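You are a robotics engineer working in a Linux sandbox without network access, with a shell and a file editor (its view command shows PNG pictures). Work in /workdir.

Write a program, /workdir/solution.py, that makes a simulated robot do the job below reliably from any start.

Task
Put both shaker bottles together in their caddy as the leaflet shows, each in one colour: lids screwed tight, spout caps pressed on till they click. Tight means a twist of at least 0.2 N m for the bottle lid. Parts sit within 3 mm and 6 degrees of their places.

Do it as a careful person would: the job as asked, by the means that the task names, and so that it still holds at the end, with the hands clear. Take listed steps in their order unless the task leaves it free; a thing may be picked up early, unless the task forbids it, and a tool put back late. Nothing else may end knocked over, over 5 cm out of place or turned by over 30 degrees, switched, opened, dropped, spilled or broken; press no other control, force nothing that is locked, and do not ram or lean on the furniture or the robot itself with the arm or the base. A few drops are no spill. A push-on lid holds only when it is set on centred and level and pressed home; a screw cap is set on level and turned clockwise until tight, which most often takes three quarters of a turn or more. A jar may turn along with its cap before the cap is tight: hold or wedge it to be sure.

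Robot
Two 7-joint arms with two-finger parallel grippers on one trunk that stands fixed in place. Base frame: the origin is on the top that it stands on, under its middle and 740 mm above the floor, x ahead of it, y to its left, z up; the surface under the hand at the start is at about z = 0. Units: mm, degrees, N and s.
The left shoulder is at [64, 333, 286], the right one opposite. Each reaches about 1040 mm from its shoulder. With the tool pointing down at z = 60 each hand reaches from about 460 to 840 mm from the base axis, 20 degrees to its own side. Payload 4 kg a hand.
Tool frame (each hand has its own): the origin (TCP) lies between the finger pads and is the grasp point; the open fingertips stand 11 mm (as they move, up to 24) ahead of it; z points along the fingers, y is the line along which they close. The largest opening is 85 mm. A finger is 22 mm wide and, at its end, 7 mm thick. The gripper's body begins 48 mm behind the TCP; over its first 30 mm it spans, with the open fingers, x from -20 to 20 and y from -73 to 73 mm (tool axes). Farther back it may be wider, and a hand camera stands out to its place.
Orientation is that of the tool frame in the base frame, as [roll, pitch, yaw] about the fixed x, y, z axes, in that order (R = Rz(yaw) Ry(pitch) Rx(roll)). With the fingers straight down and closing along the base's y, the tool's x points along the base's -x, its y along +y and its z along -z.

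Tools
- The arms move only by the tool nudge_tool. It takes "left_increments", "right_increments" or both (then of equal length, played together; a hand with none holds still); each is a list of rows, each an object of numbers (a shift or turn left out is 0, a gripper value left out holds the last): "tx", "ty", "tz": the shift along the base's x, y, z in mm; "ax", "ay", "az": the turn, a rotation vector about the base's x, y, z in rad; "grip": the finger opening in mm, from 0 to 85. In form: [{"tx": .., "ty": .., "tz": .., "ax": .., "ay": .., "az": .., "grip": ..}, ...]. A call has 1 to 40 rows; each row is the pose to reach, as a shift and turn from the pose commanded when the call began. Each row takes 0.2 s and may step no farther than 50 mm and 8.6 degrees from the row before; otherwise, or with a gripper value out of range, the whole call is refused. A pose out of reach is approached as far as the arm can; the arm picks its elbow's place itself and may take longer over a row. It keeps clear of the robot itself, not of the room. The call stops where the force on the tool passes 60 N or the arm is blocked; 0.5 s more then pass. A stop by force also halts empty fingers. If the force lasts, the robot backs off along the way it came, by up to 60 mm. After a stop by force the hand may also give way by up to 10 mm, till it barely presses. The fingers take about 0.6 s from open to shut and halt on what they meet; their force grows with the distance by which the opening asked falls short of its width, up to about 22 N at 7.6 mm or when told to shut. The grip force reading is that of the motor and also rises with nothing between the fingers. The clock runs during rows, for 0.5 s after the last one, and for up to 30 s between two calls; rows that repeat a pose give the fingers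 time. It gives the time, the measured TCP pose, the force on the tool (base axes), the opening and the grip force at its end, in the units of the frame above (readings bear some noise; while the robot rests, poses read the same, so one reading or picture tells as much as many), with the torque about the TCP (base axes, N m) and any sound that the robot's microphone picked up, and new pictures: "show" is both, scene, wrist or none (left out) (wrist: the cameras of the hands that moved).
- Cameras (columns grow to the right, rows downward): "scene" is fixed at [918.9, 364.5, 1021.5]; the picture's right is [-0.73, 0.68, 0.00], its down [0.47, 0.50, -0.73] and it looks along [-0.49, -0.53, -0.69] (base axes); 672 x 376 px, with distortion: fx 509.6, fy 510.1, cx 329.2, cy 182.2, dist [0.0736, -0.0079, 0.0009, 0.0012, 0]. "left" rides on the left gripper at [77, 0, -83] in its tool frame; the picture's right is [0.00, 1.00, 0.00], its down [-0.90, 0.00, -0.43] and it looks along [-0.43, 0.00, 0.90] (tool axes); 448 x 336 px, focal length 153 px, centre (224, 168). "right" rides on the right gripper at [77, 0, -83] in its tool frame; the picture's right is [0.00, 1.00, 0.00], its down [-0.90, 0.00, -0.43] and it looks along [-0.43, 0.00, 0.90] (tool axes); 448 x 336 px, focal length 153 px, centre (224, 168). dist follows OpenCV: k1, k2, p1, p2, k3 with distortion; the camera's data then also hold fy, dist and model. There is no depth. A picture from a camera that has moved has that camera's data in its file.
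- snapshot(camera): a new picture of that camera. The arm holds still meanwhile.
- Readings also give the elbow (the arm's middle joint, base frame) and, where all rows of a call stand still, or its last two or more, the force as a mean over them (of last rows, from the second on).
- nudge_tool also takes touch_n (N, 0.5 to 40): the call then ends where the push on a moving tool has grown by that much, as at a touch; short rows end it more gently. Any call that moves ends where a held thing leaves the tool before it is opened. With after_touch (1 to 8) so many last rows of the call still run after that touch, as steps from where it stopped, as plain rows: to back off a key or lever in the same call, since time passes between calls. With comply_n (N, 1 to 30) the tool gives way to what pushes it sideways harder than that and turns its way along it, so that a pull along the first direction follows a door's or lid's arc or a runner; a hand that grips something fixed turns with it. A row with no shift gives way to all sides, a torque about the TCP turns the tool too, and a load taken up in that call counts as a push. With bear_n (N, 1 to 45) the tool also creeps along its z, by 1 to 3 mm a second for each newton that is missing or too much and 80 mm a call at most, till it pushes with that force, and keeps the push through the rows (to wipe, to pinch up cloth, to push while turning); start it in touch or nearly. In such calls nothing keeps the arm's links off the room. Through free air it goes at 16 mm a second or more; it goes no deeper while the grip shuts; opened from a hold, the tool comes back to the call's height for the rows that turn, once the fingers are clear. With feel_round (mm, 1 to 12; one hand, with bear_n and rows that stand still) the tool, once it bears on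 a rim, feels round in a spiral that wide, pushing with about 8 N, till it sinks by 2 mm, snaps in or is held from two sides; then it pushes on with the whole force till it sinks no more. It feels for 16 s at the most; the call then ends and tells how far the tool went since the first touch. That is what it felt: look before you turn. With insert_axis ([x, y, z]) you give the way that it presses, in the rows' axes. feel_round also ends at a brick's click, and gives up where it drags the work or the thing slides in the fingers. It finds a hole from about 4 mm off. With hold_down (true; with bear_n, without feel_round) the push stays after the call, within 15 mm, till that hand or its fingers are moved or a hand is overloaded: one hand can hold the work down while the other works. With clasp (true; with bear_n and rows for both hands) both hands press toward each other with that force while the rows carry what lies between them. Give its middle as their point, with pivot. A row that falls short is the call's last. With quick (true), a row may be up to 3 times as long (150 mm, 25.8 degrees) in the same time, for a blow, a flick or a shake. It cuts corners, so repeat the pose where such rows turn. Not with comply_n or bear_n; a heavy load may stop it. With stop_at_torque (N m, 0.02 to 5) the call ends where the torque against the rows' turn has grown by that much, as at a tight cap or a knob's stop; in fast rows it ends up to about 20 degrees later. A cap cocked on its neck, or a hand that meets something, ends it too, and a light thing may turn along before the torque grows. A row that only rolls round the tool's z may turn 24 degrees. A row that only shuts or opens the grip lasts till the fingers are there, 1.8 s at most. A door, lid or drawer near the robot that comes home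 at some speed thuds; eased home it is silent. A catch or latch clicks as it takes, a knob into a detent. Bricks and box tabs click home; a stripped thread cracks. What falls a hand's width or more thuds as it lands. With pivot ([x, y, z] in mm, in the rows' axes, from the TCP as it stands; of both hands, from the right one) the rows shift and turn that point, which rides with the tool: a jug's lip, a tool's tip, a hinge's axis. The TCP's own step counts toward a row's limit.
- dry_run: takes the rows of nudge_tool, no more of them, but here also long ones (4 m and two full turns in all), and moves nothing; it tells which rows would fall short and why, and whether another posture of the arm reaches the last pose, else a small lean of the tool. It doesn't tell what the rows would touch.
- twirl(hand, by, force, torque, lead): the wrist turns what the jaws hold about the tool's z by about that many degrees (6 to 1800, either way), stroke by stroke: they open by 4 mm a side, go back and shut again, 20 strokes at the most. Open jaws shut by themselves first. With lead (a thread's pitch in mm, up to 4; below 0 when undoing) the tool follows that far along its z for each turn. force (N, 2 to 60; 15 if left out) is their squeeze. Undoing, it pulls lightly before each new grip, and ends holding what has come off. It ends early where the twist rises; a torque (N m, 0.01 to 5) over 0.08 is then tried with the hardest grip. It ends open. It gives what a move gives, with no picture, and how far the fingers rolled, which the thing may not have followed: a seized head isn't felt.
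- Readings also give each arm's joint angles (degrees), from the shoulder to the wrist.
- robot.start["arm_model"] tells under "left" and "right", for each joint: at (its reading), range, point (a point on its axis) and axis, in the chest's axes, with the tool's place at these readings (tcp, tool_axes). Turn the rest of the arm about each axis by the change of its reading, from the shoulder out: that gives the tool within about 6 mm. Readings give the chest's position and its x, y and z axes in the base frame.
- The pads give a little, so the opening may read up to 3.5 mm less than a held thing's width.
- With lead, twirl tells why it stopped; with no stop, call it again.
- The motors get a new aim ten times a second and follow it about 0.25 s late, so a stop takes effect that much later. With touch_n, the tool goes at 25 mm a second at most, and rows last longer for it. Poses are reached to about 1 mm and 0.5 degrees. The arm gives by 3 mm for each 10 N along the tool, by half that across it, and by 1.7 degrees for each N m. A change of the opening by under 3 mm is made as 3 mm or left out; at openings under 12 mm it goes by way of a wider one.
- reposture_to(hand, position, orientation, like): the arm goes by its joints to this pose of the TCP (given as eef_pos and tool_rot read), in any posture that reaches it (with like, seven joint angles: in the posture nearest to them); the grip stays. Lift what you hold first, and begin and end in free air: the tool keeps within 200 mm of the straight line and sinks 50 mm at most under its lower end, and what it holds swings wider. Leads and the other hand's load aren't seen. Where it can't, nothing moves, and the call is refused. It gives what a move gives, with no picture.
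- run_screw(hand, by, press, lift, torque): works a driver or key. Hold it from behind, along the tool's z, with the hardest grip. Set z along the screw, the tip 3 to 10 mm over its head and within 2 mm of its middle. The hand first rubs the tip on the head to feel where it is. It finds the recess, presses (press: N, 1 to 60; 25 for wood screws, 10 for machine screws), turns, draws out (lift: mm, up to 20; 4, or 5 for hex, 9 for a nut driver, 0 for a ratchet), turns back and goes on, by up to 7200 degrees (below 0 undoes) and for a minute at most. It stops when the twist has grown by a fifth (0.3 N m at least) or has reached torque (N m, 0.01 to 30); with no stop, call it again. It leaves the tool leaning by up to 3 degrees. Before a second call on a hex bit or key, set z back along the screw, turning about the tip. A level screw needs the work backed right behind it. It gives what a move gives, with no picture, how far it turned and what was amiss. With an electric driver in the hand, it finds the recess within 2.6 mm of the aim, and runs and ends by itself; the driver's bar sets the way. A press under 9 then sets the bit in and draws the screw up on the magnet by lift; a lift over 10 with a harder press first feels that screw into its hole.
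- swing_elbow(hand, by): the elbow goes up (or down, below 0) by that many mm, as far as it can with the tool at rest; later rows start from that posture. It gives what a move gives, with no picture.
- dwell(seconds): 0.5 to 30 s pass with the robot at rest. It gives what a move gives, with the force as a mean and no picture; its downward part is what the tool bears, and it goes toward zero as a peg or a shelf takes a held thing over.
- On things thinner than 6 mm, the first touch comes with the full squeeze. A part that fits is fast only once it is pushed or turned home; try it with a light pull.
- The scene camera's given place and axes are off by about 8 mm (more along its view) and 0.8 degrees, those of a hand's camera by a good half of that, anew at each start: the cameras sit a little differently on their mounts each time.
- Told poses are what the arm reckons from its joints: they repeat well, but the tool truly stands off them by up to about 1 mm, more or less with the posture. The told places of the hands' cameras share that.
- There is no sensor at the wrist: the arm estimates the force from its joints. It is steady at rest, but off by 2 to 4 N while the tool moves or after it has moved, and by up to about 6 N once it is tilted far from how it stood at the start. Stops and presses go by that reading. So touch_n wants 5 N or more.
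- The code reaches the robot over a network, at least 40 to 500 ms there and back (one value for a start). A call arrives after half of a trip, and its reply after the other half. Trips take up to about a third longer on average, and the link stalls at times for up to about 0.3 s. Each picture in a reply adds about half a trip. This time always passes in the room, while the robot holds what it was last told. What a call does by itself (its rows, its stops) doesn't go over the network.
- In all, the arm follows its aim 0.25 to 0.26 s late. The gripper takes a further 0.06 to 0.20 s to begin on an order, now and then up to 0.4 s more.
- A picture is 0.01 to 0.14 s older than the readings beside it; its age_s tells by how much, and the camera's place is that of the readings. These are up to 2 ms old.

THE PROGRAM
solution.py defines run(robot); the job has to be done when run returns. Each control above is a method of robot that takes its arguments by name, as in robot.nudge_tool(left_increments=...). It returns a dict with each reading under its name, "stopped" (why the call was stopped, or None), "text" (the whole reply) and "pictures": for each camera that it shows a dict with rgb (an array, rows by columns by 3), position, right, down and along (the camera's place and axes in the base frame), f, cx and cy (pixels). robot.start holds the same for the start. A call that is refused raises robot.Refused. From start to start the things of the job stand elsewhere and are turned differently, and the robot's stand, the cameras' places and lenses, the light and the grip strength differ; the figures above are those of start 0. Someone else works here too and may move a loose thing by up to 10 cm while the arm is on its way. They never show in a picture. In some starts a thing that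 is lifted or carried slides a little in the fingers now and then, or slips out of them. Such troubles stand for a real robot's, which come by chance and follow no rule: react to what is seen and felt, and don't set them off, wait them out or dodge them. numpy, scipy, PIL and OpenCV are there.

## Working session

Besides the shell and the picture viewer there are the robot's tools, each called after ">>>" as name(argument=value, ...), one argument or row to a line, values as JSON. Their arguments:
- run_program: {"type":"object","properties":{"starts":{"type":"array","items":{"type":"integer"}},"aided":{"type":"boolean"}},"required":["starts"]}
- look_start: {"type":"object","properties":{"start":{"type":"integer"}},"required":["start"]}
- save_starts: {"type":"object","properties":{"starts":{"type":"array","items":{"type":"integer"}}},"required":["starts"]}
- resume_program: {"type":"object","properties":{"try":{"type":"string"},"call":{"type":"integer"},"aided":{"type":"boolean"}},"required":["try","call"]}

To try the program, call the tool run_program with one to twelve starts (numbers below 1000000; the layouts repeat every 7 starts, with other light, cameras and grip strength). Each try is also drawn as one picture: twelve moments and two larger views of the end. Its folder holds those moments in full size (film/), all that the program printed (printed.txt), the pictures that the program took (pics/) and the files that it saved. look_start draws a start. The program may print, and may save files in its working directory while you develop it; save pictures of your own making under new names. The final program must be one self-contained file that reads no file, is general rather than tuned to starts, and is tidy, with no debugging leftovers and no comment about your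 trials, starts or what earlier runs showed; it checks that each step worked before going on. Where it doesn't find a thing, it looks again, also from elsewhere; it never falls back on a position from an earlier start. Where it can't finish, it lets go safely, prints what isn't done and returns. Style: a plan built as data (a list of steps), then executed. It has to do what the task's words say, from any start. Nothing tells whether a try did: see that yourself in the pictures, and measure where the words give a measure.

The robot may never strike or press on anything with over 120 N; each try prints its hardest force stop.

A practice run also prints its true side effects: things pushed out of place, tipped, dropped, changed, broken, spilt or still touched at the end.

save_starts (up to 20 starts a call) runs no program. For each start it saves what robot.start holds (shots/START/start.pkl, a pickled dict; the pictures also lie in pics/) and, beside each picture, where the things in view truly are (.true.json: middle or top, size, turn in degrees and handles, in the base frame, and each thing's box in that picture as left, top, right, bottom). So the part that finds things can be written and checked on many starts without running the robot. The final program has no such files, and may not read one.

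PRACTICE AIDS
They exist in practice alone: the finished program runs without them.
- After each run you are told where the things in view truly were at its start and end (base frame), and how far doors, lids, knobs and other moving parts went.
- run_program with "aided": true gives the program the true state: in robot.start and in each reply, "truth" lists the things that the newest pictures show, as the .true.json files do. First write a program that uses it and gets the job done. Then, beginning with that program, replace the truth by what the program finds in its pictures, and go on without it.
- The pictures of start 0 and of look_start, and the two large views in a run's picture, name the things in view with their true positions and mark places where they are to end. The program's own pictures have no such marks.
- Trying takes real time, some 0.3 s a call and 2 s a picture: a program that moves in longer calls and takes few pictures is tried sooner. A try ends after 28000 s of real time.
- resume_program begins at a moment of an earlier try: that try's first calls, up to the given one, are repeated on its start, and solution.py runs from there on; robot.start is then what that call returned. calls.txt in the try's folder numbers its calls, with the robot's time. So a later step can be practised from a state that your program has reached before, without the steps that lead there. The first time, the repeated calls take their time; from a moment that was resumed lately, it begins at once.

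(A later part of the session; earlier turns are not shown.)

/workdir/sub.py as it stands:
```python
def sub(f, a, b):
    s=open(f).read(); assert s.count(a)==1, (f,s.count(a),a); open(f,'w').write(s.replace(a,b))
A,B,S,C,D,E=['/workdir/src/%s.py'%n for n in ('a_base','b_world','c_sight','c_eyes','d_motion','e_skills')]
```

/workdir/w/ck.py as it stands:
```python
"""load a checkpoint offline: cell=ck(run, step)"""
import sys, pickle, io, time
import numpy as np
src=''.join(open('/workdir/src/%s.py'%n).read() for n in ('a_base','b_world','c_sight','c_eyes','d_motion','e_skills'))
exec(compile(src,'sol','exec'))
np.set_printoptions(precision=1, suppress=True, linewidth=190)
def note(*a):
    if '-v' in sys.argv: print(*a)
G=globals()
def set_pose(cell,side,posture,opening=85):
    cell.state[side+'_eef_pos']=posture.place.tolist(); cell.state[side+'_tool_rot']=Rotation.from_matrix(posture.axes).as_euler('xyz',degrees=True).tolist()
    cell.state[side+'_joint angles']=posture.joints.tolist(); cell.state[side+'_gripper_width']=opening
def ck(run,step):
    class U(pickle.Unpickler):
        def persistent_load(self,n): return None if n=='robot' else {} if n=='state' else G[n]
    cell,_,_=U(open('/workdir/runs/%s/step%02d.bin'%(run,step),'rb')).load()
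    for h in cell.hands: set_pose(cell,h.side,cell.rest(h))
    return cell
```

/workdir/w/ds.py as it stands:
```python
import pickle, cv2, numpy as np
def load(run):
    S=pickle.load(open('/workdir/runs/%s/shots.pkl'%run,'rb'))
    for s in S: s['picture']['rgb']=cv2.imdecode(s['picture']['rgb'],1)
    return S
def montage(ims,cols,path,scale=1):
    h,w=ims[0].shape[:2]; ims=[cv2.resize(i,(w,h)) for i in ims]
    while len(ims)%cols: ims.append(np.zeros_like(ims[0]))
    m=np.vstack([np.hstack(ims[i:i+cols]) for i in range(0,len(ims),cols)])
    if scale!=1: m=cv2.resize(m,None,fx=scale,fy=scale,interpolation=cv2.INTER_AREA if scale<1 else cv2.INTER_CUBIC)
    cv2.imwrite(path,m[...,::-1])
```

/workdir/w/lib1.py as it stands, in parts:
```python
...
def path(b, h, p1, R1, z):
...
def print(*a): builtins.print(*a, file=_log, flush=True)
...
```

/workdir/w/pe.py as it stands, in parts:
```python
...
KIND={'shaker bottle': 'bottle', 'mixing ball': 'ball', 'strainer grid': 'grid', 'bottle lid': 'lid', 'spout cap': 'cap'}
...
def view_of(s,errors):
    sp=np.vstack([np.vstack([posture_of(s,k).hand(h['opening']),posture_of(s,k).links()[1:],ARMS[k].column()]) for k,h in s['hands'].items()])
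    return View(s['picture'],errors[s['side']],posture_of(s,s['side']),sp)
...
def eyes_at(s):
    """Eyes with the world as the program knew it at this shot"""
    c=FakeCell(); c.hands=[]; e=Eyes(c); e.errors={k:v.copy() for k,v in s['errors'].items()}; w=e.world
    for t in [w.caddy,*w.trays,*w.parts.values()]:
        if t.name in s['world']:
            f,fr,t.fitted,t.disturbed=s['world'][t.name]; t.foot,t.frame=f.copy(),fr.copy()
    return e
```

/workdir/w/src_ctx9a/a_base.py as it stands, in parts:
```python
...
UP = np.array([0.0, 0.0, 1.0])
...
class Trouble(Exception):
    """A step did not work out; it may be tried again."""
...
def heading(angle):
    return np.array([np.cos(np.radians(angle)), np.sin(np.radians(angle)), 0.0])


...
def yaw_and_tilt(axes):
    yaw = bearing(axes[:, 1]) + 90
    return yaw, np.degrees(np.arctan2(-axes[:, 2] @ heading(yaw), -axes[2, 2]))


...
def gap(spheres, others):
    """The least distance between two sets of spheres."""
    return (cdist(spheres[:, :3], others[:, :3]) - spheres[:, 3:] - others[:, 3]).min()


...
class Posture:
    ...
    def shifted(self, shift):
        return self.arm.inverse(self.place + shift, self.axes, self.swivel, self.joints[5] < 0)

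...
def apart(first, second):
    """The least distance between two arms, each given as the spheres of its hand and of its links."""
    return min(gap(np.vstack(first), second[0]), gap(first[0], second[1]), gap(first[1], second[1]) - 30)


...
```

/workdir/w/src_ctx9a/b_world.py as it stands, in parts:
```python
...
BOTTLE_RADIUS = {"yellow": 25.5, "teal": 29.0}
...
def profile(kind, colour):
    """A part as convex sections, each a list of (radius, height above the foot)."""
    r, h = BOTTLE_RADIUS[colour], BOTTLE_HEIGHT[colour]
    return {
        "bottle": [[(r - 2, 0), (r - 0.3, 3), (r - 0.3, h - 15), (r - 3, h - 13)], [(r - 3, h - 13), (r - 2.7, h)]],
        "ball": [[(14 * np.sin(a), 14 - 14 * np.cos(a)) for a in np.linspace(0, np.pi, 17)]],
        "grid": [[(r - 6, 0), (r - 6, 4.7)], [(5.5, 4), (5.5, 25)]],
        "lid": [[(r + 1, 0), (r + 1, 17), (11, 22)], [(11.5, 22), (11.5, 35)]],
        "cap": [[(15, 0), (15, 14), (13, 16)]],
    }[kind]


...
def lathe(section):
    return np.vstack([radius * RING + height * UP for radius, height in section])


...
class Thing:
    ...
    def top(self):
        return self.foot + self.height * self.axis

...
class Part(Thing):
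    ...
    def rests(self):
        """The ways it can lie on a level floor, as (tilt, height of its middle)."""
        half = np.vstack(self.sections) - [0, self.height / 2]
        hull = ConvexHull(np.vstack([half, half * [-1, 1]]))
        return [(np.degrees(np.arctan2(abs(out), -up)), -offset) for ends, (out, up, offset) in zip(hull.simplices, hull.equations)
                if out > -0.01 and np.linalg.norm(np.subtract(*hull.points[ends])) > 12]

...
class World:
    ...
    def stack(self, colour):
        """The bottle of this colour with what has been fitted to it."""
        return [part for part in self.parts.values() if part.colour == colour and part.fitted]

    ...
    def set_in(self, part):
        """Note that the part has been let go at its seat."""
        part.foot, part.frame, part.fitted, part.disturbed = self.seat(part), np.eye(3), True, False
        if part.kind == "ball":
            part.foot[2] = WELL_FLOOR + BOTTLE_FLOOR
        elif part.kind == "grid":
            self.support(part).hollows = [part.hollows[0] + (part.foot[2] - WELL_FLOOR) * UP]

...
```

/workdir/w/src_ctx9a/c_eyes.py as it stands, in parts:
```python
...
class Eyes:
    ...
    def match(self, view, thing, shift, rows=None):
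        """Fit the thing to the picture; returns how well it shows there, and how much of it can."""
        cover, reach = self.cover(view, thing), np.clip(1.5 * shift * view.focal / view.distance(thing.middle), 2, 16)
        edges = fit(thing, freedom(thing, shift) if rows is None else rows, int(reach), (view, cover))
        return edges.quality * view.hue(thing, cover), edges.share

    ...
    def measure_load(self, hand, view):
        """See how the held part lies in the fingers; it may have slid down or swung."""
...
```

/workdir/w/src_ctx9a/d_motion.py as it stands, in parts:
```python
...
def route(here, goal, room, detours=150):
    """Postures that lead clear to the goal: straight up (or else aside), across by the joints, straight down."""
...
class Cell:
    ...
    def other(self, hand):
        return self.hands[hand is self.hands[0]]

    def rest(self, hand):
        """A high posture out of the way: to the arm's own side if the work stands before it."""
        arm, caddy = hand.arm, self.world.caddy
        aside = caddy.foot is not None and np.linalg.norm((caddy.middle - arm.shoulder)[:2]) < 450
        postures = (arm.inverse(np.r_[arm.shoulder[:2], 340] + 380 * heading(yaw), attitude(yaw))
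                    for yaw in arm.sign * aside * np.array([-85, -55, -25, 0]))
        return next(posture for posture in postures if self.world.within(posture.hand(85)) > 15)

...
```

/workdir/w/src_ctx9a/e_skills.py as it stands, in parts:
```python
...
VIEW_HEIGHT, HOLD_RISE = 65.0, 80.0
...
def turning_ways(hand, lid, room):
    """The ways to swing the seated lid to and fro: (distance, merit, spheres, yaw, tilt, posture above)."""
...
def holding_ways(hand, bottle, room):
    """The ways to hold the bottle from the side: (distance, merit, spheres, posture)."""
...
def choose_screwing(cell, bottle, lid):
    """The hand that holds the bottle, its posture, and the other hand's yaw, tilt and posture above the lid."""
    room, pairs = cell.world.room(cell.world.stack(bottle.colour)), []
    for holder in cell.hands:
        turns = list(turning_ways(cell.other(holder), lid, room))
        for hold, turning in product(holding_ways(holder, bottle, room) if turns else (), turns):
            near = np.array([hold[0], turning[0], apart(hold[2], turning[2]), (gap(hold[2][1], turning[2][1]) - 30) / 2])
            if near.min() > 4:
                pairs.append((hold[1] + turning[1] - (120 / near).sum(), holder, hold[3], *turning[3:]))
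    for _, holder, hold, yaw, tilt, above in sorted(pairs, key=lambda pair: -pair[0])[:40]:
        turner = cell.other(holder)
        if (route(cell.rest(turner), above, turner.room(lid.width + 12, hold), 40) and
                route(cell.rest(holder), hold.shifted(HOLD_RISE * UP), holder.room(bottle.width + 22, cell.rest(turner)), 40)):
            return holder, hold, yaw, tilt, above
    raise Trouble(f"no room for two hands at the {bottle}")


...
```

View /workdir/w/y3.png

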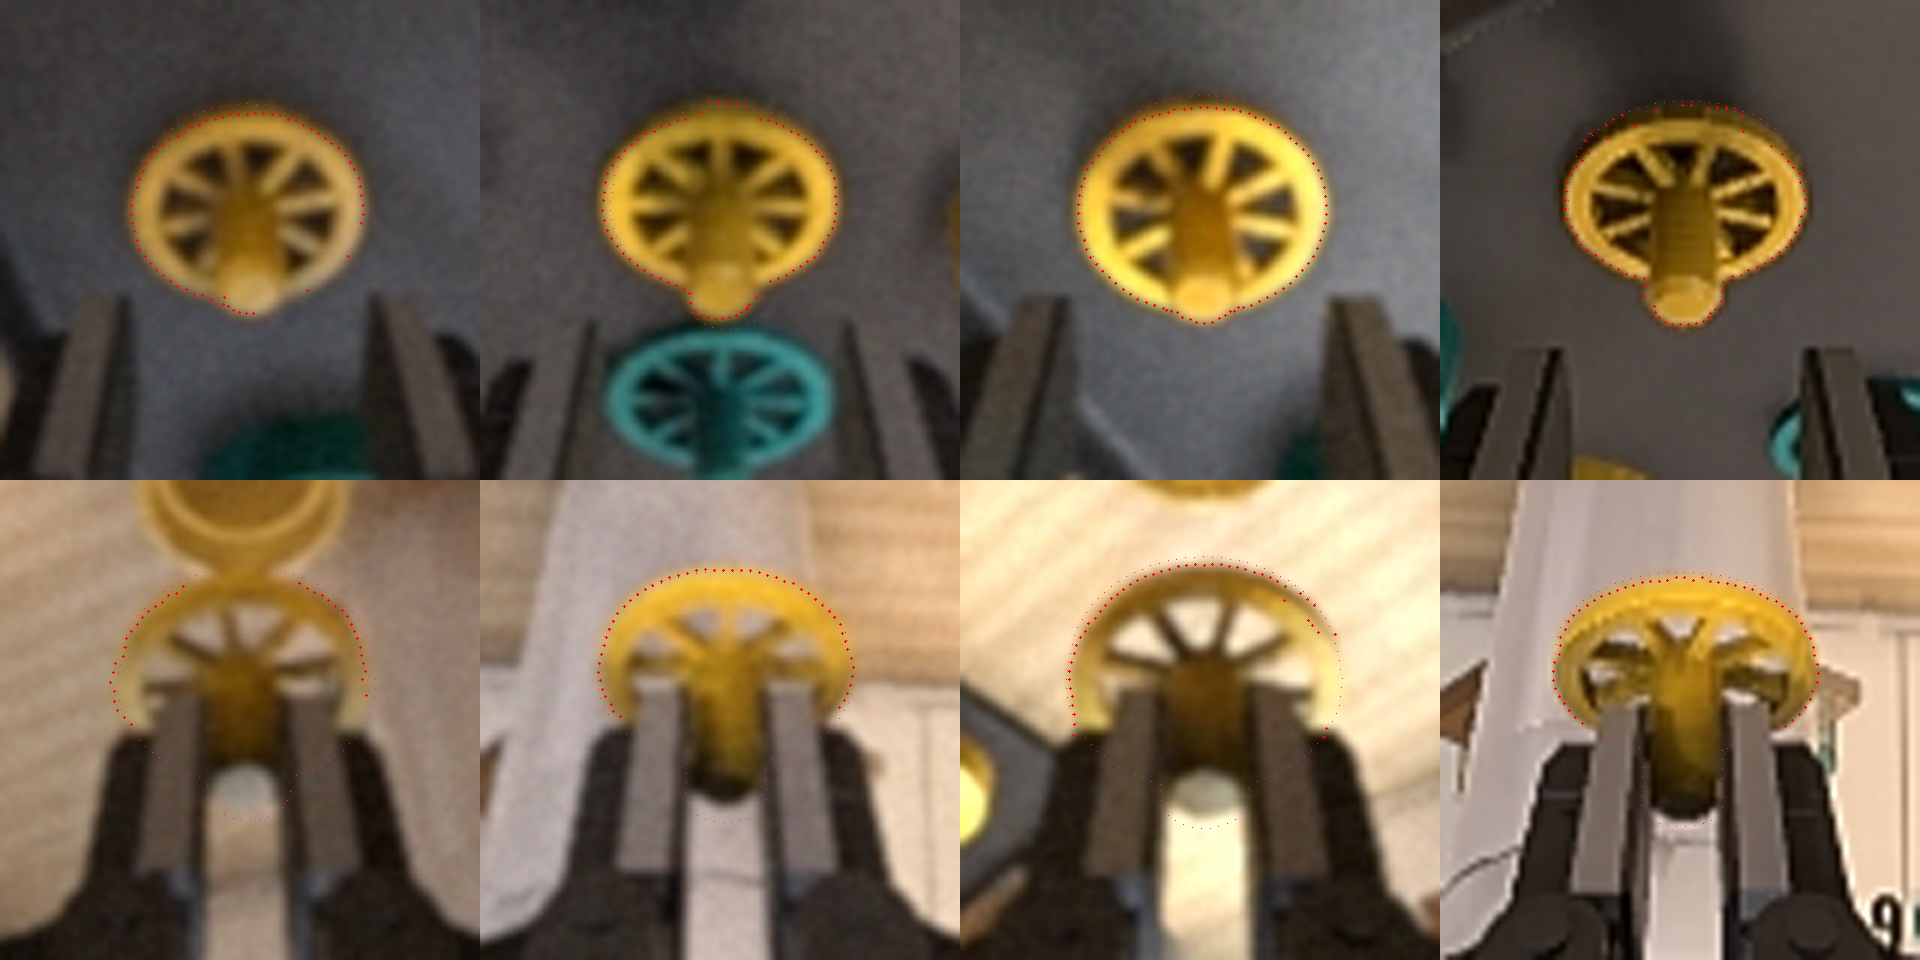

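```bash
cd /workdir/w; cat > y4.py <<'E'
"""grid outline variants: pick and held errors"""
from pe import *
import glob, os, pe, types
from multiprocessing import Pool
exec('class Trouble(Exception): pass',pe.__dict__) if not hasattr(pe,'Trouble') else None
def variant(p,k):
    r=BOTTLE_RADIUS[p.colour]; top=4.7
    lo={0:0,1:1.5,2:2.5,3:0,4:0,5:1.5}[k]
    p.pieces=[lathe([(r-6,lo),(r-6,top)]),p.pieces[1]]
    if k in(3,5): p.hollows=p.hollows+[lathe([(r-6,top)])]
    if k==4: p.pieces[0]=lathe([(r-6,0),(r-6,4)])
def one(run):
    S=load(run); out=[]; last={}; done=set()
    for s in S:
        h=s['hands'][s['side']]
        if not s['truth'] or 'stays' not in s['tag']: continue
        if h['load'] and h['load'][0]!='grid': continue
        v=None
        for k in range(6):
            e=eyes_at(s); v=v or view_of(s,e.errors); yaw=yaw_and_tilt(h['axes'])[0]; H=heading(yaw)
            if h['load']:
                kind,col,foot,axis=h['load']; p=e.world.parts[kind,col]
                if (col,k) in done or (col,k) not in last: continue
                done.add((col,k))
                # the prior as this variant would have had it
                foot=foot+(last[col,k]-last[col,0])*(H@h['axes'])
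                hand=types.SimpleNamespace(load=(p,foot,axis),place=h['place'],axes=h['axes'])
                variant(p,k)
                try: e.measure_load(hand,v)
                except Trouble: continue
                mode='held'
            else:
                ps=[p for p in e.world.parts.values() if not p.fitted]
                if 'fetch' not in s['tag']: break
                p=min(ps,key=lambda p:np.linalg.norm((p.middle-h['place'])[:2]))
                if not p.upright or p.disturbed or p.kind!='grid' or h['place'][2]-p.top[2]>50: break
                variant(p,k); q,_=e.match(v,p,4); mode='pick'
            ts=[t for t in s['truth'] if KIND.get(t['name'])==p.kind and 'size' in t]
            if not ts: continue
            t=min(ts,key=lambda t:np.linalg.norm(t['centre']-p.middle)); d=p.middle-t['centre']
            if np.linalg.norm(d)>6: continue
            if mode=='pick': last[p.colour,k]=d@H
            out.append((mode,p.name,k,d@H,d@heading(yaw+90),q if mode=='pick' else d[2]))
    return out
if __name__=='__main__':
    runs=[os.path.basename(d) for p in sys.argv[1:] for d in sorted(glob.glob('../runs/'+p))]; E={}
    for r in Pool(2).imap(one,runs):
        for x in r: E.setdefault(x[:3],[]).append(x[3:])
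    for k in sorted(E): print(k,len(E[k]),np.mean(E[k],0),np.std(E[k],0),np.min(E[k],0))
E
time python y4.py '032_*' '031_*' '030_*'
```

```text
('held', 'teal grid', 0) 33 [-0.8   0.09 -0.2 ] [0.61 0.39 0.52] [-2.5  -0.54 -1.86]
('held', 'teal grid', 1) 33 [-0.05  0.08 -0.26] [0.59 0.39 0.5 ] [-1.81 -0.52 -1.63]
('held', 'teal grid', 2) 34 [ 0.42  0.05 -0.43] [0.64 0.39 1.07] [-1.29 -0.54 -5.9 ]
('held', 'teal grid', 3) 33 [-0.78  0.08 -0.19] [0.62 0.39 0.47] [-2.5  -0.54 -1.35]
('held', 'teal grid', 4) 33 [-0.76  0.08 -0.06] [0.62 0.37 0.43] [-2.63 -0.52 -1.25]
('held', 'teal grid', 5) 33 [-0.03  0.08 -0.24] [0.58 0.39 0.47] [-1.81 -0.52 -1.27]
('held', 'yellow grid', 0) 34 [-0.74  0.03  0.  ] [0.54 0.45 0.84] [-2.01 -0.98 -0.78]
('held', 'yellow grid', 1) 34 [ 0.01  0.03 -0.26] [0.58 0.44 0.44] [-1.33 -1.   -1.73]
('held', 'yellow grid', 2) 34 [ 0.55  0.02 -0.22] [0.65 0.45 0.4 ] [-0.77 -1.05 -0.81]
('held', 'yellow grid', 3) 34 [-0.69  0.04  0.  ] [0.59 0.44 0.83] [-2.01 -1.01 -0.78]
('held', 'yellow grid', 4) 34 [-0.77  0.04  0.01] [0.57 0.44 0.83] [-2.08 -0.98 -0.75]
('held', 'yellow grid', 5) 34 [ 0.05  0.03 -0.19] [0.57 0.44 0.38] [-1.33 -0.99 -0.8 ]
('pick', 'teal grid', 0) 34 [-0.34 -0.14  0.82] [0.5  0.46 0.06] [-1.59 -1.08  0.69]
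('pick', 'teal grid', 1) 34 [-0.1  -0.14  0.83] [0.62 0.46 0.06] [-1.81 -1.08  0.69]
('pick', 'teal grid', 2) 34 [ 0.08 -0.13  0.82] [0.74 0.46 0.06] [-1.69 -1.07  0.69]
('pick', 'teal grid', 3) 34 [-0.28 -0.14  0.82] [0.5  0.46 0.06] [-1.59 -1.09  0.69]
('pick', 'teal grid', 4) 34 [-0.69 -0.13  0.81] [0.52 0.45 0.06] [-2.32 -1.05  0.68]
('pick', 'teal grid', 5) 34 [-0.05 -0.14  0.83] [0.6  0.46 0.06] [-1.81 -1.09  0.69]
('pick', 'yellow grid', 0) 34 [-0.87 -0.08  0.75] [0.7  0.46 0.08] [-1.91 -0.87  0.59]
('pick', 'yellow grid', 1) 34 [-0.58 -0.07  0.8 ] [0.66 0.46 0.06] [-1.87 -0.9   0.66]
('pick', 'yellow grid', 2) 34 [-0.38 -0.08  0.81] [0.67 0.45 0.06] [-1.59 -0.88  0.64]
('pick', 'yellow grid', 3) 34 [-0.76 -0.07  0.75] [0.78 0.46 0.08] [-1.91 -0.88  0.59]
('pick', 'yellow grid', 4) 34 [-1.19 -0.07  0.77] [0.8  0.46 0.07] [-2.87 -0.88  0.61]
('pick', 'yellow grid', 5) 34 [-0.49 -0.07  0.8 ] [0.71 0.46 0.06] [-1.87 -0.88  0.66]
real	0m20.230s
user	0m36.761s
sys	0m2.103s
```

```bash
cd /workdir/w; cat > y5.py <<'E'
from ck import *
import ck as K, collections
cell=ck(sys.argv[1],int(sys.argv[2])); w=cell.world; col='teal' if sys.argv[2]=='8' else 'yellow'
lid=w.parts['lid',col]; bottle=w.parts['bottle',col]; w.set_in(lid)
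for dx,dy in [(0,0),(1,-0.7),(0.7,-0.9),(2,2),(-2,-2),(-2,2),(2,-2)]:
    for p in w.stack(col): p.foot=p.foot+[dx,dy,0]
    t=time.time()
    room,pairs=w.room(w.stack(col)),[]
    for holder in cell.hands:
        turns=list(turning_ways(cell.other(holder),lid,room))
        for hold,turning in product(holding_ways(holder,bottle,room) if turns else (),turns):
            near=np.array([hold[0],turning[0],apart(hold[2],turning[2]),(gap(hold[2][1],turning[2][1])-30)/2])
            if near.min()>4: pairs.append((hold[1]+turning[1]-(120/near).sum(),holder,hold[3],*turning[3:],near))
    pairs.sort(key=lambda p:-p[0]); res=[]
    for sc,holder,hold,yaw,tilt,above,near in pairs[:60]:
        turner=cell.other(holder)
        a=bool(route(cell.rest(turner),above,turner.room(lid.width+12,hold),40)); b=bool(route(cell.rest(holder),hold.shifted(HOLD_RISE*UP),holder.room(bottle.width+22,cell.rest(turner)),40))
        res.append('%.0f:%s%d/%d/%d,%d/%d:%d%d'%(sc,holder.side[0],*yaw_and_tilt(hold.axes),hold.swivel,yaw,tilt,a,b))
        if a and b: break
    print(dx,dy,len(pairs),len(res),round(time.time()-t,1),res[:3],res[-3:],near)
    for p in w.stack(col): p.foot=p.foot-[dx,dy,0]
E
python y5.py 032_start83 8
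```

```text
0 0 1232 21 3.8 ['-23:r70/-78/-30,60/29:01', '-23:r70/-78/30,60/29:01', '-23:r80/-85/-30,60/29:01'] ['-25:r90/-85/-30,240/-29:01', '-25:r80/-85/-30,240/-29:01', '-25:r90/-85/-30,230/-29:11'] [27.7 19.9 22.8 39.7]
1 -0.7 1145 42 4.8 ['-23:r70/-78/-30,60/29:01', '-23:r70/-78/30,60/29:01', '-23:r70/-85/30,60/29:01'] ['-25:r110/-85/-60,240/-29:01', '-25:r70/-85/30,50/29:01', '-25:r90/-85/-30,230/-29:11'] [27.2 21.  22.8 40. ]
0.7 -0.9 1139 42 4.9 ['-23:r70/-78/-30,60/29:01', '-23:r70/-78/30,60/29:01', '-23:r70/-85/30,60/29:01'] ['-25:r70/-85/30,50/29:01', '-25:r110/-85/-60,240/-29:01', '-25:r90/-85/-30,230/-29:11'] [27.1 20.8 22.8 39.8]
2 2 1332 32 4.5 ['-22:r70/-85/30,60/29:01', '-22:r70/-78/-30,60/29:01', '-22:r70/-78/30,60/29:01'] ['-24:r70/-85/-30,240/-29:01', '-24:r70/-85/-30,60/29:01', '-24:r90/-85/-30,230/-29:11'] [28.5 21.2 22.8 40.8]
-2 -2 1021 15 3.5 ['-25:r70/-78/-30,60/29:01', '-25:r70/-78/30,60/29:01', '-25:r110/-85/-30,60/29:01'] ['-26:r70/-78/-30,60/22:01', '-26:r110/-85/-60,60/29:01', '-26:r90/-85/-30,230/-29:11'] [26.3 18.6 22.8 38.6]
-2 2 993 6 3.1 ['-24:r70/-78/-30,60/29:01', '-24:r70/-78/30,60/29:01', '-24:r100/-85/-30,60/29:01'] ['-24:r80/-85/-30,60/29:01', '-25:r90/-85/-30,60/29:01', '-25:r90/-85/-30,50/29:11'] [28.5 17.4 22.8 39.3]
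2 -2 1236 1 2.9 ['-22:r70/-78/-30,60/29:11'] ['-22:r70/-78/-30,60/29:11'] [32.9 16.4 20.9 31.4]
```

```bash
cd /workdir; python - <<'E'
from sub import *
sub(B,'"grid": [[(r - 6, 0), (r - 6, 4.7)],','"grid": [[(r - 8, 0), (r - 6, 1.5), (r - 6, 4.7)],')
sub(E,'key=lambda pair: -pair[0])[:40]:','key=lambda pair: -pair[0])[:400]:')
E
cd w; python - <<'E'
from pe import *
for c in BOTTLE_RADIUS: print(Part('grid',c).rests(), Part('grid',c).width, Part('grid',c).radius)
E
python y2.py '032_*' '031_*' | grep grid; python x7.py '032_*' '031_*' '030_*' | cut -c1-200 | tail -20
```

```text
[(np.float64(124.59228868750995), np.float64(11.624332270079929)), (np.float64(0.0), np.float64(12.5))] 11.0 19.5
[(np.float64(130.76360520094119), np.float64(12.327500064671458)), (np.float64(0.0), np.float64(12.5))] 11.0 23.0
('teal grid', np.False_) 24 [-0.36 -0.16  0.89] [0.48 0.42 0.03]
('teal grid', np.True_) 24 [-0.12 -0.13  0.82] [0.53 0.46 0.06]
('yellow grid', np.False_) 27 [-0.45  0.03  0.87] [0.69 0.51 0.05]
('yellow grid', np.True_) 24 [-0.57 -0.01  0.79] [0.65 0.51 0.06]
032_start62 #122 teal bottle tool tilt 22 slide(out,z) -0.2 -5.0 tilt 2 | err [-0.2  0.4  0.3] 0.5  [0.28, 0.61, 0.63, 0.42, 0.47, 0.25, 0.26, 0.13]
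032_start62 #247 teal grid tool tilt 15 slide(out,z) 0.0 -5.7 tilt 0 | err [-0.1  0.1 -1.2] 1.0  [0.56, 0.91, 0.91]
032_start73 #403 teal lid tool tilt 0 slide(out,z) 1.0 3.9 tilt 1 | err [-0.5  0.2 -0.8] 1.0  [0.61, 0.85, 0.6]
032_start80 #539 yellow cap tool tilt 15 slide(out,z) 1.5 4.7 tilt 5 | err [0.1 0.4 0.5] 0.6  [0.57, 0.88, 0.37]
032_start81 #143 ball for the teal bottle tool tilt 8 slide(out,z) -4.1 0.4 tilt 0 | err [ 1.6 -1.2 -0.3] 0.2  [0.77, 0.75, 0.7]
031_start62 #207 teal grid tool tilt 15 slide(out,z) 0.2 -5.0 tilt 0 | err [-0.4 -0.3 -1.6] 1.0  [0.54, 0.86, 0.91]
031_start68 #147 ball for the teal bottle tool tilt 8 slide(out,z) 1.3 3.4 tilt 0 | err [-2.8  1.2 -3. ] 0.3  [0.77, 0.84, 0.74]
031_start70 #171 yellow grid tool tilt -0 slide(out,z) 0.6 -4.5 tilt 0 | err [-0.3  0.5 -0.1] 0.5  [0.66, 0.77, 0.81]
031_start70 #195 teal grid tool tilt -8 slide(out,z) 0.7 -4.7 tilt 0 | err [ 0.   0.5 -1.7] 2.1  [0.62, 0.78, 0.8]
031_start73 #100 teal bottle tool tilt 8 slide(out,z) 0.9 -25.4 tilt 0 | err [-0.9  0.8 -0.4] 1.3  [0.22, 0.37, 0.36, 0.31, 0.77, 0.64, 0.39, 0.39]
031_start73 #111 teal bottle tool tilt 8 slide(out,z) 0.4 -25.5 tilt 2 | err [-1.1  0.9 -0.2] 0.2  [0.22, 0.3, 0.28, 0.58, 0.67, 0.68, 0.39, 0.38]
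031_start73 #147 teal bottle tool tilt 8 slide(out,z) 1.2 -25.4 tilt 2 | err [-1.1  1.5 -0.9] 0.6  [0.17, 0.28, 0.27, 0.3, 0.7, 0.67, 0.32, 0.33]
030_start46 #380 teal lid tool tilt 15 slide(out,z) 5.3 -4.8 tilt 6 | err [-3.5  1.4 -2.3] 0.7  [0.08, 0.68, 0.74]
030_start49 #199 teal grid tool tilt -8 slide(out,z) -0.9 0.3 tilt 0 | err [-0.4  0.6 -6.4] 1.5  [0.45, 0.61, 0.61]
030_start63 #107 teal bottle tool tilt 22 slide(out,z) -1.2 -6.7 tilt 3 | err [-1.  -0.1 -0.4] 0.6  [0.3, 0.68, 0.73, 0.41, 0.44, 0.2, 0.14, 0.12]
353 [0.83 1.57 2.96]
```

View /workdir/runs/032_start88/film.png

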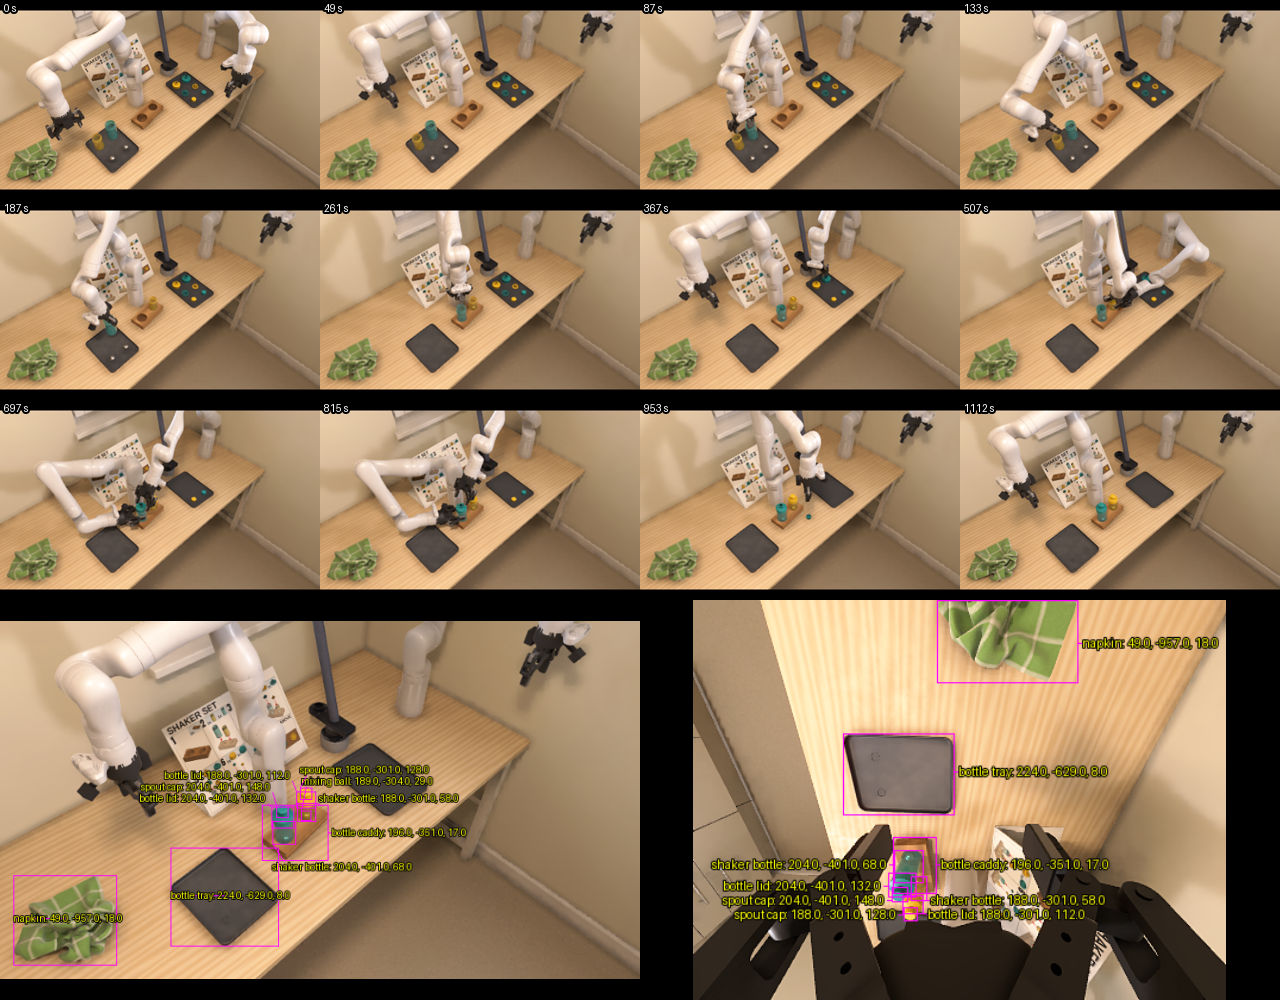

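```bash
cd /workdir; sed -n '/STEP 1 /,/STEP 3 /p' runs/032_start62/log.txt | cut -c1-210 | sed -n '1,140p' | grep -v "LOOK True" | tail -95
```

```text
 150.2 #69    . rep r 0 [184.3, -666.1, 260.0] [242.   0.] F [-1.4, 0.0, 0.3] w 0.0 q [-67  10   3 105  -1  66 -47]   
 151.2 #70    . nud r 2 [184.2, -666.3, 260.1] [242.   0.] F [-1.5, 0.0, 0.3] w 0.0 q [-67  10   3 105  -1  66 -47]   
 156.9 #72    . rep r 0 [150.8, -676.4, 260.8] [-28.  -0.] F [-2.3, 1.2, -1.3] w 0.0 q [-75  10   0 105   0  65  48]   
 157.8 #73    . nud r 2 [149.7, -676.9, 259.4] [-27.  -0.] F [-2.1, 1.6, -1.0] w 0.0 q [-75  10   0 105   0  65  49]   
 157.8 #74 found yellow bottle 0.73 [ 173.1 -690.1    3.4] [-0. -0.  1.]
 157.8 #74 SEARCH True yellow bottle err [ 0.2 -0.5  0. ] tilt 0/0.0 [ 172.2 -691.5    4. ] [0.0, 0.0, 1.0] False
 160.9 #75    . nud r 2 [149.8, -676.9, 259.4] [-27.  -0.] F [-2.1, 1.5, -0.9] w 72.7 q [-75  10   0 105   0  65  49]   
 164.2 #76    . rep r 0 [171.9, -691.6, 182.3] [-75.  22.] F [-2.5, -0.2, -1.4] w 72.7 q [-72  33   2  90  -2  80   0]   
 165.1 #77    . nud r 2 [173.1, -691.6, 182.2] [-75.  22.] F [-2.8, -0.1, -1.6] w 72.7 q [-72  33   2  89  -1  80  -1]   
 165.1 #78 look yellow bottle 0.66 1.0 [-0.5  1.2  0. ]
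 167.1 #79    . nud r 6 [171.0, -690.3, 127.3] [-75.  22.] F [-2.5, 1.1, 1.1] w 72.7 q [-72  37   2  94  -2  71   0]   
 167.1 #80 look yellow bottle 0.65 1.0 [ 0.5 -1.2  0. ]
 168.2 #81    . nud r 2 [172.2, -691.1, 127.3] [-75.  22.] F [-2.5, 1.6, 0.6] w 72.7 q [-72  38   2  93  -2  71   0]   
 172.1 #82    . nud r 17 [172.4, -692.4, 79.1] [-75.  22.] F [-1.7, 1.4, 0.9] w 72.7 q [-72  42   2  95  -2  65   0] {'touch_n': 6}  
 174.0 #83    . nud r 2 [172.5, -692.4, 79.4] [-75.  22.] F [-1.2, 0.9, 0.4] w 50.4 q [-72  42   2  96  -2  64   1]   
 175.4 #84    . nud r 4 [172.5, -692.2, 129.5] [-75.  22.] F [-1.8, 0.3, -3.3] w 50.4 q [-72  37   3  93  -2  71   1]   
 180.4 #85    . nud r 22 [183.7, -309.7, 298.9] [15. 22.] F [-1.3, 2.6, -1.4] w 50.4 q [-24  -7 -31 118   0  90   9]   
 182.1 #86    . nud r 6 [183.9, -310.2, 173.9] [15. 22.] F [-2.0, 0.1, -0.2] w 50.4 q [-22   8 -37 134   5  61  -4]   
 182.1 #87 load yellow bottle [(np.float64(0.71), [-0.1, 0.4, 0.9], np.float64(0.0)), (np.float64(0.71), [-0.5, 0.3, 1.2], np.float64(-0.6)), (np.float64(0.71), [-0.4, 0.7, 0.9], np.float64(0.4)), (np.float64(0
 182.1 #87 look caddy 0.76 0.97 [0.2 0.7 0. ]
 183.5 #88    . nud r 3 [214.4, -301.2, 173.9] [15. 22.] F [-2.9, 0.5, -1.2] w 50.4 q [-20  12 -37 130   7  62  -8]   
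 185.0 #89    . nud r 5 [213.2, -300.8, 117.7] [15. 22.] F [-2.3, 1.5, -0.2] w 50.4 q [-14  22 -34 135  14  50 -15]   
 186.0 #90    . nud r 2 [214.1, -301.8, 117.4] [15. 22.] F [-2.3, 2.0, -1.4] w 50.4 q [-15  22 -34 134  13  50 -15]   
 186.9 #91    . nud r 2 [214.0, -300.9, 117.3] [15. 22.] F [-2.2, 1.5, -1.5] w 50.4 q [-15  22 -34 134  13  50 -15]   
 190.1 #92    . nud r 14 [213.6, -300.8, 85.4] [15. 22.] F [-1.4, 1.2, -0.3] w 50.4 q [-11  28 -30 137  18  43 -20] {'touch_n': 7.0} stopped in row 13 (right hand): the force on the tool changed by as much as w
 191.1 #93    . nud r 3 [213.8, -300.8, 85.4] [15. 22.] F [-1.2, 1.0, -0.5] w 50.4 q [-11  28 -30 137  18  43 -20] {'touch_n': 7.0} stopped in row 2 (right hand): the force on the tool changed by as much as was
 191.1 #93 lower yellow bottle [0. 0. 0.] short -0.8
 192.4 #94    . nud r 2 [213.8, -300.9, 85.3] [15. 22.] F [-1.7, 1.1, -1.4] w 62.3 q [-11  28 -30 137  18  43 -19]   
 194.2 #95    . nud r 6 [212.9, -300.7, 170.3] [15. 22.] F [-3.5, 1.4, -0.6] w 62.3 q [-19  13 -36 130   7  62  -7]   
 195.5 #96    . nud r 2 [213.0, -300.7, 170.3] [15. 22.] F [-3.4, 1.5, -0.7] w 85.3 q [-19  13 -36 130   7  62  -7]   
 197.9 #97    . rep r 0 [154.6, -316.3, 170.3] [15. 22.] F [-0.6, 1.7, -0.8] w 85.3 q [  9   2  -3 140   2  60   2]   
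 198.9 #98    . nud r 2 [155.8, -316.3, 170.2] [15. 22.] F [-1.9, 1.5, -1.2] w 85.3 q [  8   3  -2 140   1  60   3]   
 198.9 #99 look yellow bottle 0.87 1.0 [0.1 0.5 0. ]
 198.9 #99 STEP 2 install teal bottle
 200.5 #100    . nud r 2 [155.7, -316.3, 170.1] [15. 22.] F [-2.0, 1.5, -1.1] w 79.2 q [  8   3  -2 140   1  60   3]   
 203.1 #101    . rep r 0 [233.3, -424.1, 188.7] [-30.  22.] F [-1.8, 1.6, -0.8] w 79.2 q [-30  12  -1 122   0  67   0]   
 205.5 #102    . rep r 0 [172.0, -598.8, 199.5] [-75.  22.] F [-1.6, 1.6, -1.1] w 79.2 q [-68  22   2 105  -3  75  -3]   
 206.4 #103    . nud r 2 [172.0, -598.9, 200.8] [-75.  22.] F [-1.5, 1.1, -1.1] w 79.2 q [-68  22   2 106  -2  75  -4]   
 206.4 #104 look teal bottle 0.68 1.0 [0.4 0.6 0. ]
 208.3 #105    . nud r 6 [171.9, -597.7, 145.0] [-75.  22.] F [-1.6, -0.4, 0.7] w 79.2 q [-68  27   2 110  -3  65  -3]   
 208.3 #106 look teal bottle 0.66 1.0 [ 0.  -0.8  0. ]
 209.4 #107    . nud r 2 [172.2, -598.8, 145.1] [-75.  22.] F [-1.8, -0.2, 0.1] w 79.2 q [-68  27   2 110  -3  65  -3]   
 213.2 #108    . nud r 16 [172.5, -598.9, 98.2] [-75.  22.] F [-2.0, -0.2, 1.0] w 79.2 q [-68  32   2 112  -4  57  -2] {'touch_n': 6}  
 214.5 #109    . nud r 2 [172.4, -598.8, 98.0] [-75.  22.] F [-1.9, 0.2, 0.4] w 56.2 q [-68  32   3 112  -4  57  -2]   
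 215.9 #110    . nud r 4 [172.2, -599.7, 147.8] [-75.  22.] F [-1.0, 0.6, -1.4] w 56.2 q [-67  27   3 109  -3  66  -3]   
 218.5 #111    . nud r 10 [163.5, -383.0, 193.0] [-30.  22.] F [-1.3, 0.8, -0.4] w 56.2 q [-43   2 -14 134   0  66  -2]   
 219.4 #112    . nud r 2 [162.6, -384.4, 192.7] [-30.  22.] F [-1.8, 1.2, -0.1] w 56.2 q [-43   2 -14 134   0  66  -1]   
 219.4 #113 load teal bottle [(np.float64(0.59), [-0.3, 0.1, 0.4], np.float64(0.0)), (np.float64(0.59), [-0.3, 0.1, 0.7], np.float64(0.1)), (np.float64(0.43), [-1.6, -0.4, 8.4], np.float64(-2.3)), (np.float64(0
 219.4 #113 look caddy 0.7 0.71 [-0.4 -0.1  0. ]
 220.7 #114    . nud r 3 [189.4, -399.4, 193.1] [-30.  22.] F [-2.6, 1.4, -1.8] w 56.2 q [-42   6 -14 129   1  66  -3]   
 222.3 #115    . nud r 5 [189.0, -399.5, 135.3] [-30.  22.] F [-2.8, 1.3, -0.4] w 56.2 q [-43  15 -17 135   4  52  -7]   
 223.9 #116    . nud r 14 [189.1, -399.6, 127.2] [-30.  22.] F [-3.9, 0.5, 0.2] w 56.2 q [-43  17 -16 136   4  50  -7] {'touch_n': 7.0} stopped in row 5 (right hand): the force on the tool changed by as much as
 224.9 #117    . nud r 11 [189.3, -399.7, 127.1] [-30.  22.] F [-4.1, 0.4, 0.1] w 56.2 q [-43  17 -16 136   4  50  -7] {'touch_n': 7.0} stopped in row 2 (right hand): the force on the tool changed by as much as
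 224.9 #117 lower teal bottle [0. 0. 0.] short 22.8
 225.8 #118    . nud r 2 [189.2, -399.6, 132.1] [-30.  22.] F [-4.1, 0.9, -2.5] w 56.2 q [-43  16 -16 135   4  52  -7]   
 227.4 #119    . nud r 5 [189.0, -399.3, 193.3] [-30.  22.] F [-1.3, 2.0, -2.7] w 56.2 q [-44   6 -16 129   1  66  -3]   
 229.0 #120    . nud r 5 [162.9, -384.3, 192.6] [-30.  22.] F [-1.8, 0.6, -2.0] w 56.2 q [-45   2 -16 134   0  66  -2]   
 229.9 #121    . nud r 2 [163.3, -384.8, 193.3] [-30.  22.] F [-2.2, 0.5, -2.0] w 56.2 q [-45   2 -16 134   0  66  -1]   
 229.9 #122 load teal bottle [(np.float64(0.28), [1.1, 0.3, -0.2], np.float64(0.1)), (np.float64(0.61), [0.6, -0.1, 4.8], np.float64(-1.0)), (np.float64(0.63), [0.8, 0.0, 4.8], np.float64(-0.5)), (np.float64(0.
 229.9 #122 look caddy 0.71 0.71 [ 0.2 -0.2  0. ]
 231.3 #123    . nud r 3 [189.0, -399.1, 193.0] [-30.  21.] F [-3.8, 1.5, -1.9] w 56.2 q [-44   6 -16 130   1  66  -3]   
 232.8 #124    . nud r 5 [189.2, -399.7, 139.9] [-30.  21.] F [-1.8, 0.3, -1.9] w 56.2 q [-42  14 -15 135   3  53  -6]   
 234.4 #125    . nud r 14 [189.4, -399.5, 131.3] [-30.  21.] F [-0.6, 0.4, -0.4] w 56.2 q [-42  15 -15 136   4  51  -6] {'touch_n': 7.0} stopped in row 5 (right hand): the force on the tool changed by as much a
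 235.4 #126    . nud r 11 [190.3, -399.6, 131.0] [-30.  21.] F [-0.7, 0.5, -1.3] w 56.2 q [-42  15 -15 136   4  51  -6] {'touch_n': 7.0} stopped in row 2 (right hand): the force on the tool changed by as much a
 235.4 #126 lower teal bottle [0. 0. 0.] short 22.0
 236.4 #127    . nud r 2 [189.4, -400.0, 136.5] [-30.  22.] F [-1.9, 0.7, -3.3] w 56.2 q [-42  15 -15 135   3  52  -5]   
 237.3 #128    . nud r 2 [190.0, -399.0, 139.8] [-30.  21.] F [-2.3, 0.9, -3.0] w 56.2 q [-42  14 -15 135   3  53  -6]   
 238.8 #129    . nud r 14 [190.3, -398.4, 132.8] [-30.  21.] F [-2.5, 0.4, 0.4] w 56.2 q [-41  15 -15 136   4  51  -7] {'touch_n': 7.0} stopped in row 4 (right hand): the force on the tool changed by as much as
 239.8 #130    . nud r 11 [190.3, -398.5, 132.7] [-30.  21.] F [-2.6, 0.8, 1.0] w 56.2 q [-41  15 -15 136   3  51  -7] {'touch_n': 7.0} stopped in row 2 (right hand): the force on the tool changed by as much as
 239.8 #130 lower teal bottle [1.  0.8 0. ] short 23.7
 240.7 #131    . nud r 2 [190.3, -398.4, 137.9] [-30.  21.] F [-2.8, 0.4, -1.2] w 56.2 q [-42  14 -15 135   3  52  -6]   
 241.7 #132    . nud r 2 [189.0, -398.7, 139.4] [-30.  21.] F [-2.5, 1.0, -1.5] w 56.2 q [-42  14 -15 135   3  53  -5]   
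 242.6 #133    . nud r 2 [189.3, -397.8, 140.0] [-30.  22.] F [-2.2, 0.9, -1.4] w 56.2 q [-42  14 -15 135   3  53  -6]   
 244.2 #134    . nud r 14 [190.5, -398.6, 132.4] [-30.  21.] F [-2.9, -0.4, 0.6] w 56.2 q [-41  15 -15 136   4  51  -7] {'touch_n': 7.0} stopped in row 5 (right hand): the force on the tool changed by as much a
 245.2 #135    . nud r 11 [190.3, -398.6, 132.4] [-30.  21.] F [-2.7, -2.3, 0.3] w 56.2 q [-41  15 -15 136   3  51  -6] {'touch_n': 7.0} stopped in row 2 (right hand): the force on the tool changed by as much a
 245.2 #135 lower teal bottle [-0.2  1.3  0. ] short 23.4
 246.1 #136    . nud r 2 [189.8, -397.9, 137.4] [-30.  21.] F [-2.4, 0.1, -2.9] w 56.2 q [-41  14 -15 135   3  52  -6]   
 247.1 #137    . nud r 2 [187.7, -399.1, 140.2] [-30.  21.] F [-2.2, 0.5, -3.0] w 56.2 q [-42  14 -15 135   3  53  -5]   
 248.7 #138    . nud r 14 [188.4, -398.9, 130.9] [-30.  21.] F [-1.8, -0.4, -1.4] w 56.2 q [-41  15 -14 136   3  51  -6] {'touch_n': 7.0} stopped in row 5 (right hand): the force on the tool changed by as much 
 249.7 #139    . nud r 11 [188.5, -399.0, 130.9] [-30.  21.] F [-1.9, -0.1, -1.1] w 56.2 q [-41  15 -14 136   3  51  -6] {'touch_n': 7.0} stopped in row 2 (right hand): the force on the tool changed by as much 
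 249.7 #139 lower teal bottle [-1.2  0.5  0. ] short 21.9
 250.6 #140    . nud r 2 [187.5, -398.9, 136.1] [-30.  21.] F [-1.9, 0.4, -2.6] w 56.2 q [-42  14 -14 136   3  52  -5]   
 251.6 #141    . nud r 2 [188.9, -400.7, 139.9] [-30.  21.] F [-2.0, 1.4, -3.0] w 56.2 q [-42  14 -14 135   3  53  -5]   
 252.5 #142    . nud r 2 [188.7, -400.6, 139.6] [-30.  21.] F [-2.0, 1.2, -2.7] w 56.2 q [-42  14 -14 135   3  53  -5]   
 253.5 #143    . nud r 2 [187.5, -399.7, 140.3] [-30.  21.] F [-1.8, 1.0, -1.9] w 56.2 q [-42  14 -14 135   3  53  -5]   
 256.1 #144    . nud r 14 [187.9, -400.3, 115.5] [-30.  21.] F [-2.6, 2.7, 0.5] w 56.2 q [-41  18 -14 137   4  47  -6] {'touch_n': 7.0} stopped in row 11 (right hand): the force on the tool changed by as much a
 257.2 #145    . nud r 6 [187.8, -400.2, 115.4] [-30.  21.] F [-3.0, 2.2, 0.3] w 56.2 q [-41  18 -14 137   4  47  -6] {'touch_n': 7.0} stopped in row 2 (right hand): the force on the tool changed by as much as 
 257.2 #145 lower teal bottle [-1.  -0.8  0. ] short 6.4
 258.5 #146    . nud r 2 [187.7, -401.1, 115.2] [-30.  21.] F [-3.0, 2.4, -0.1] w 69.5 q [-41  18 -14 137   4  47  -6]   
 260.3 #147    . nud r 6 [188.5, -400.5, 200.9] [-30.  21.] F [-2.2, 1.5, -1.2] w 69.5 q [-42   5 -14 129   1  68  -2]   
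 261.4 #148    . nud r 2 [188.6, -400.5, 200.8] [-30.  21.] F [-2.1, 1.6, -1.2] w 85.3 q [-42   5 -14 129   1  68  -2]   
 262.8 #149    . nud r 4 [136.3, -370.3, 250.4] [-30.  21.] F [-1.2, 0.4, -0.7] w 85.3 q [-43 -10 -11 130  -1  80   3]   
 263.9 #150    . nud r 3 [136.5, -370.6, 200.8] [-30.  22.] F [-2.2, 1.2, -0.7] w 85.3 q [-42  -3 -12 137  -1  68   1]   
 263.9 #151 look teal bottle 0.89 1.0 [-2.7  1.5  0. ]
 263.9 #151 STEP 3 install ball for the yellow bottle
```

```bash
cd /workdir; python final.py; awk 'length>125' solution.py | wc -l; awk 'length>130 {print NR": "length}' solution.py | tr '\n' ' '; grep -n "#" solution.py | grep -v "# -----"; python -m pyflakes solution.py 2>&1 | head; ls runs/026_start35; head -30 runs/026_start35/calls.txt | cut -c1-200
```

```text
1620 lines; longest 139
12
228: 131 304: 131 427: 138 737: 137 874: 135 951: 139 1493: 131 433:            # Beyond the work area other things may stand, such as the leaflet: keep above a slope there.
465:        # Wood, shadows and the colour of the light all lie along one warm-to-cool line; the parts lie off it.
517:            # The steel ball has no colour of its own, but a glint that outshines all round it.
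521:            # A cap is evenly bright, whereas an open spout shows dark.
884:        # Only now is it likely to have rolled far away.
1125:            # The arm picks its elbow's place itself, and may have let it sink toward something.
1489:        # Weak fingers slip on the tight lid before the wrist feels it: then it has to be seen to sink no more.
1583:# The leaflet's steps in their order; within a step either colour may go first.
python3.13: No module named pyflakes
calls.txt
film
film.png
pics
printed.txt
solution.py
1 1.4 s nudge_tool
2 2.3 s nudge_tool
3 3.5 s nudge_tool
4 4.4 s nudge_tool
5 12.3 s reposture_to
6 13.2 s nudge_tool
7 18.5 s reposture_to
8 19.4 s nudge_tool
9 19.5 s snapshot
10 21.8 s reposture_to
11 23.9 s reposture_to
12 24.8 s nudge_tool
13 24.9 s snapshot
14 27.1 s reposture_to
15 29.2 s reposture_to
16 30.2 s nudge_tool
17 30.3 s snapshot
18 42.6 s reposture_to
19 45.5 s reposture_to
20 48.3 s reposture_to
21 49.3 s nudge_tool
22 51.7 s reposture_to
23 54.0 s reposture_to
24 55.0 s nudge_tool
25 55.0 s snapshot
26 62.2 s reposture_to
27 63.1 s nudge_tool
28 63.2 s snapshot
29 67.2 s reposture_to
30 68.2 s nudge_tool
```

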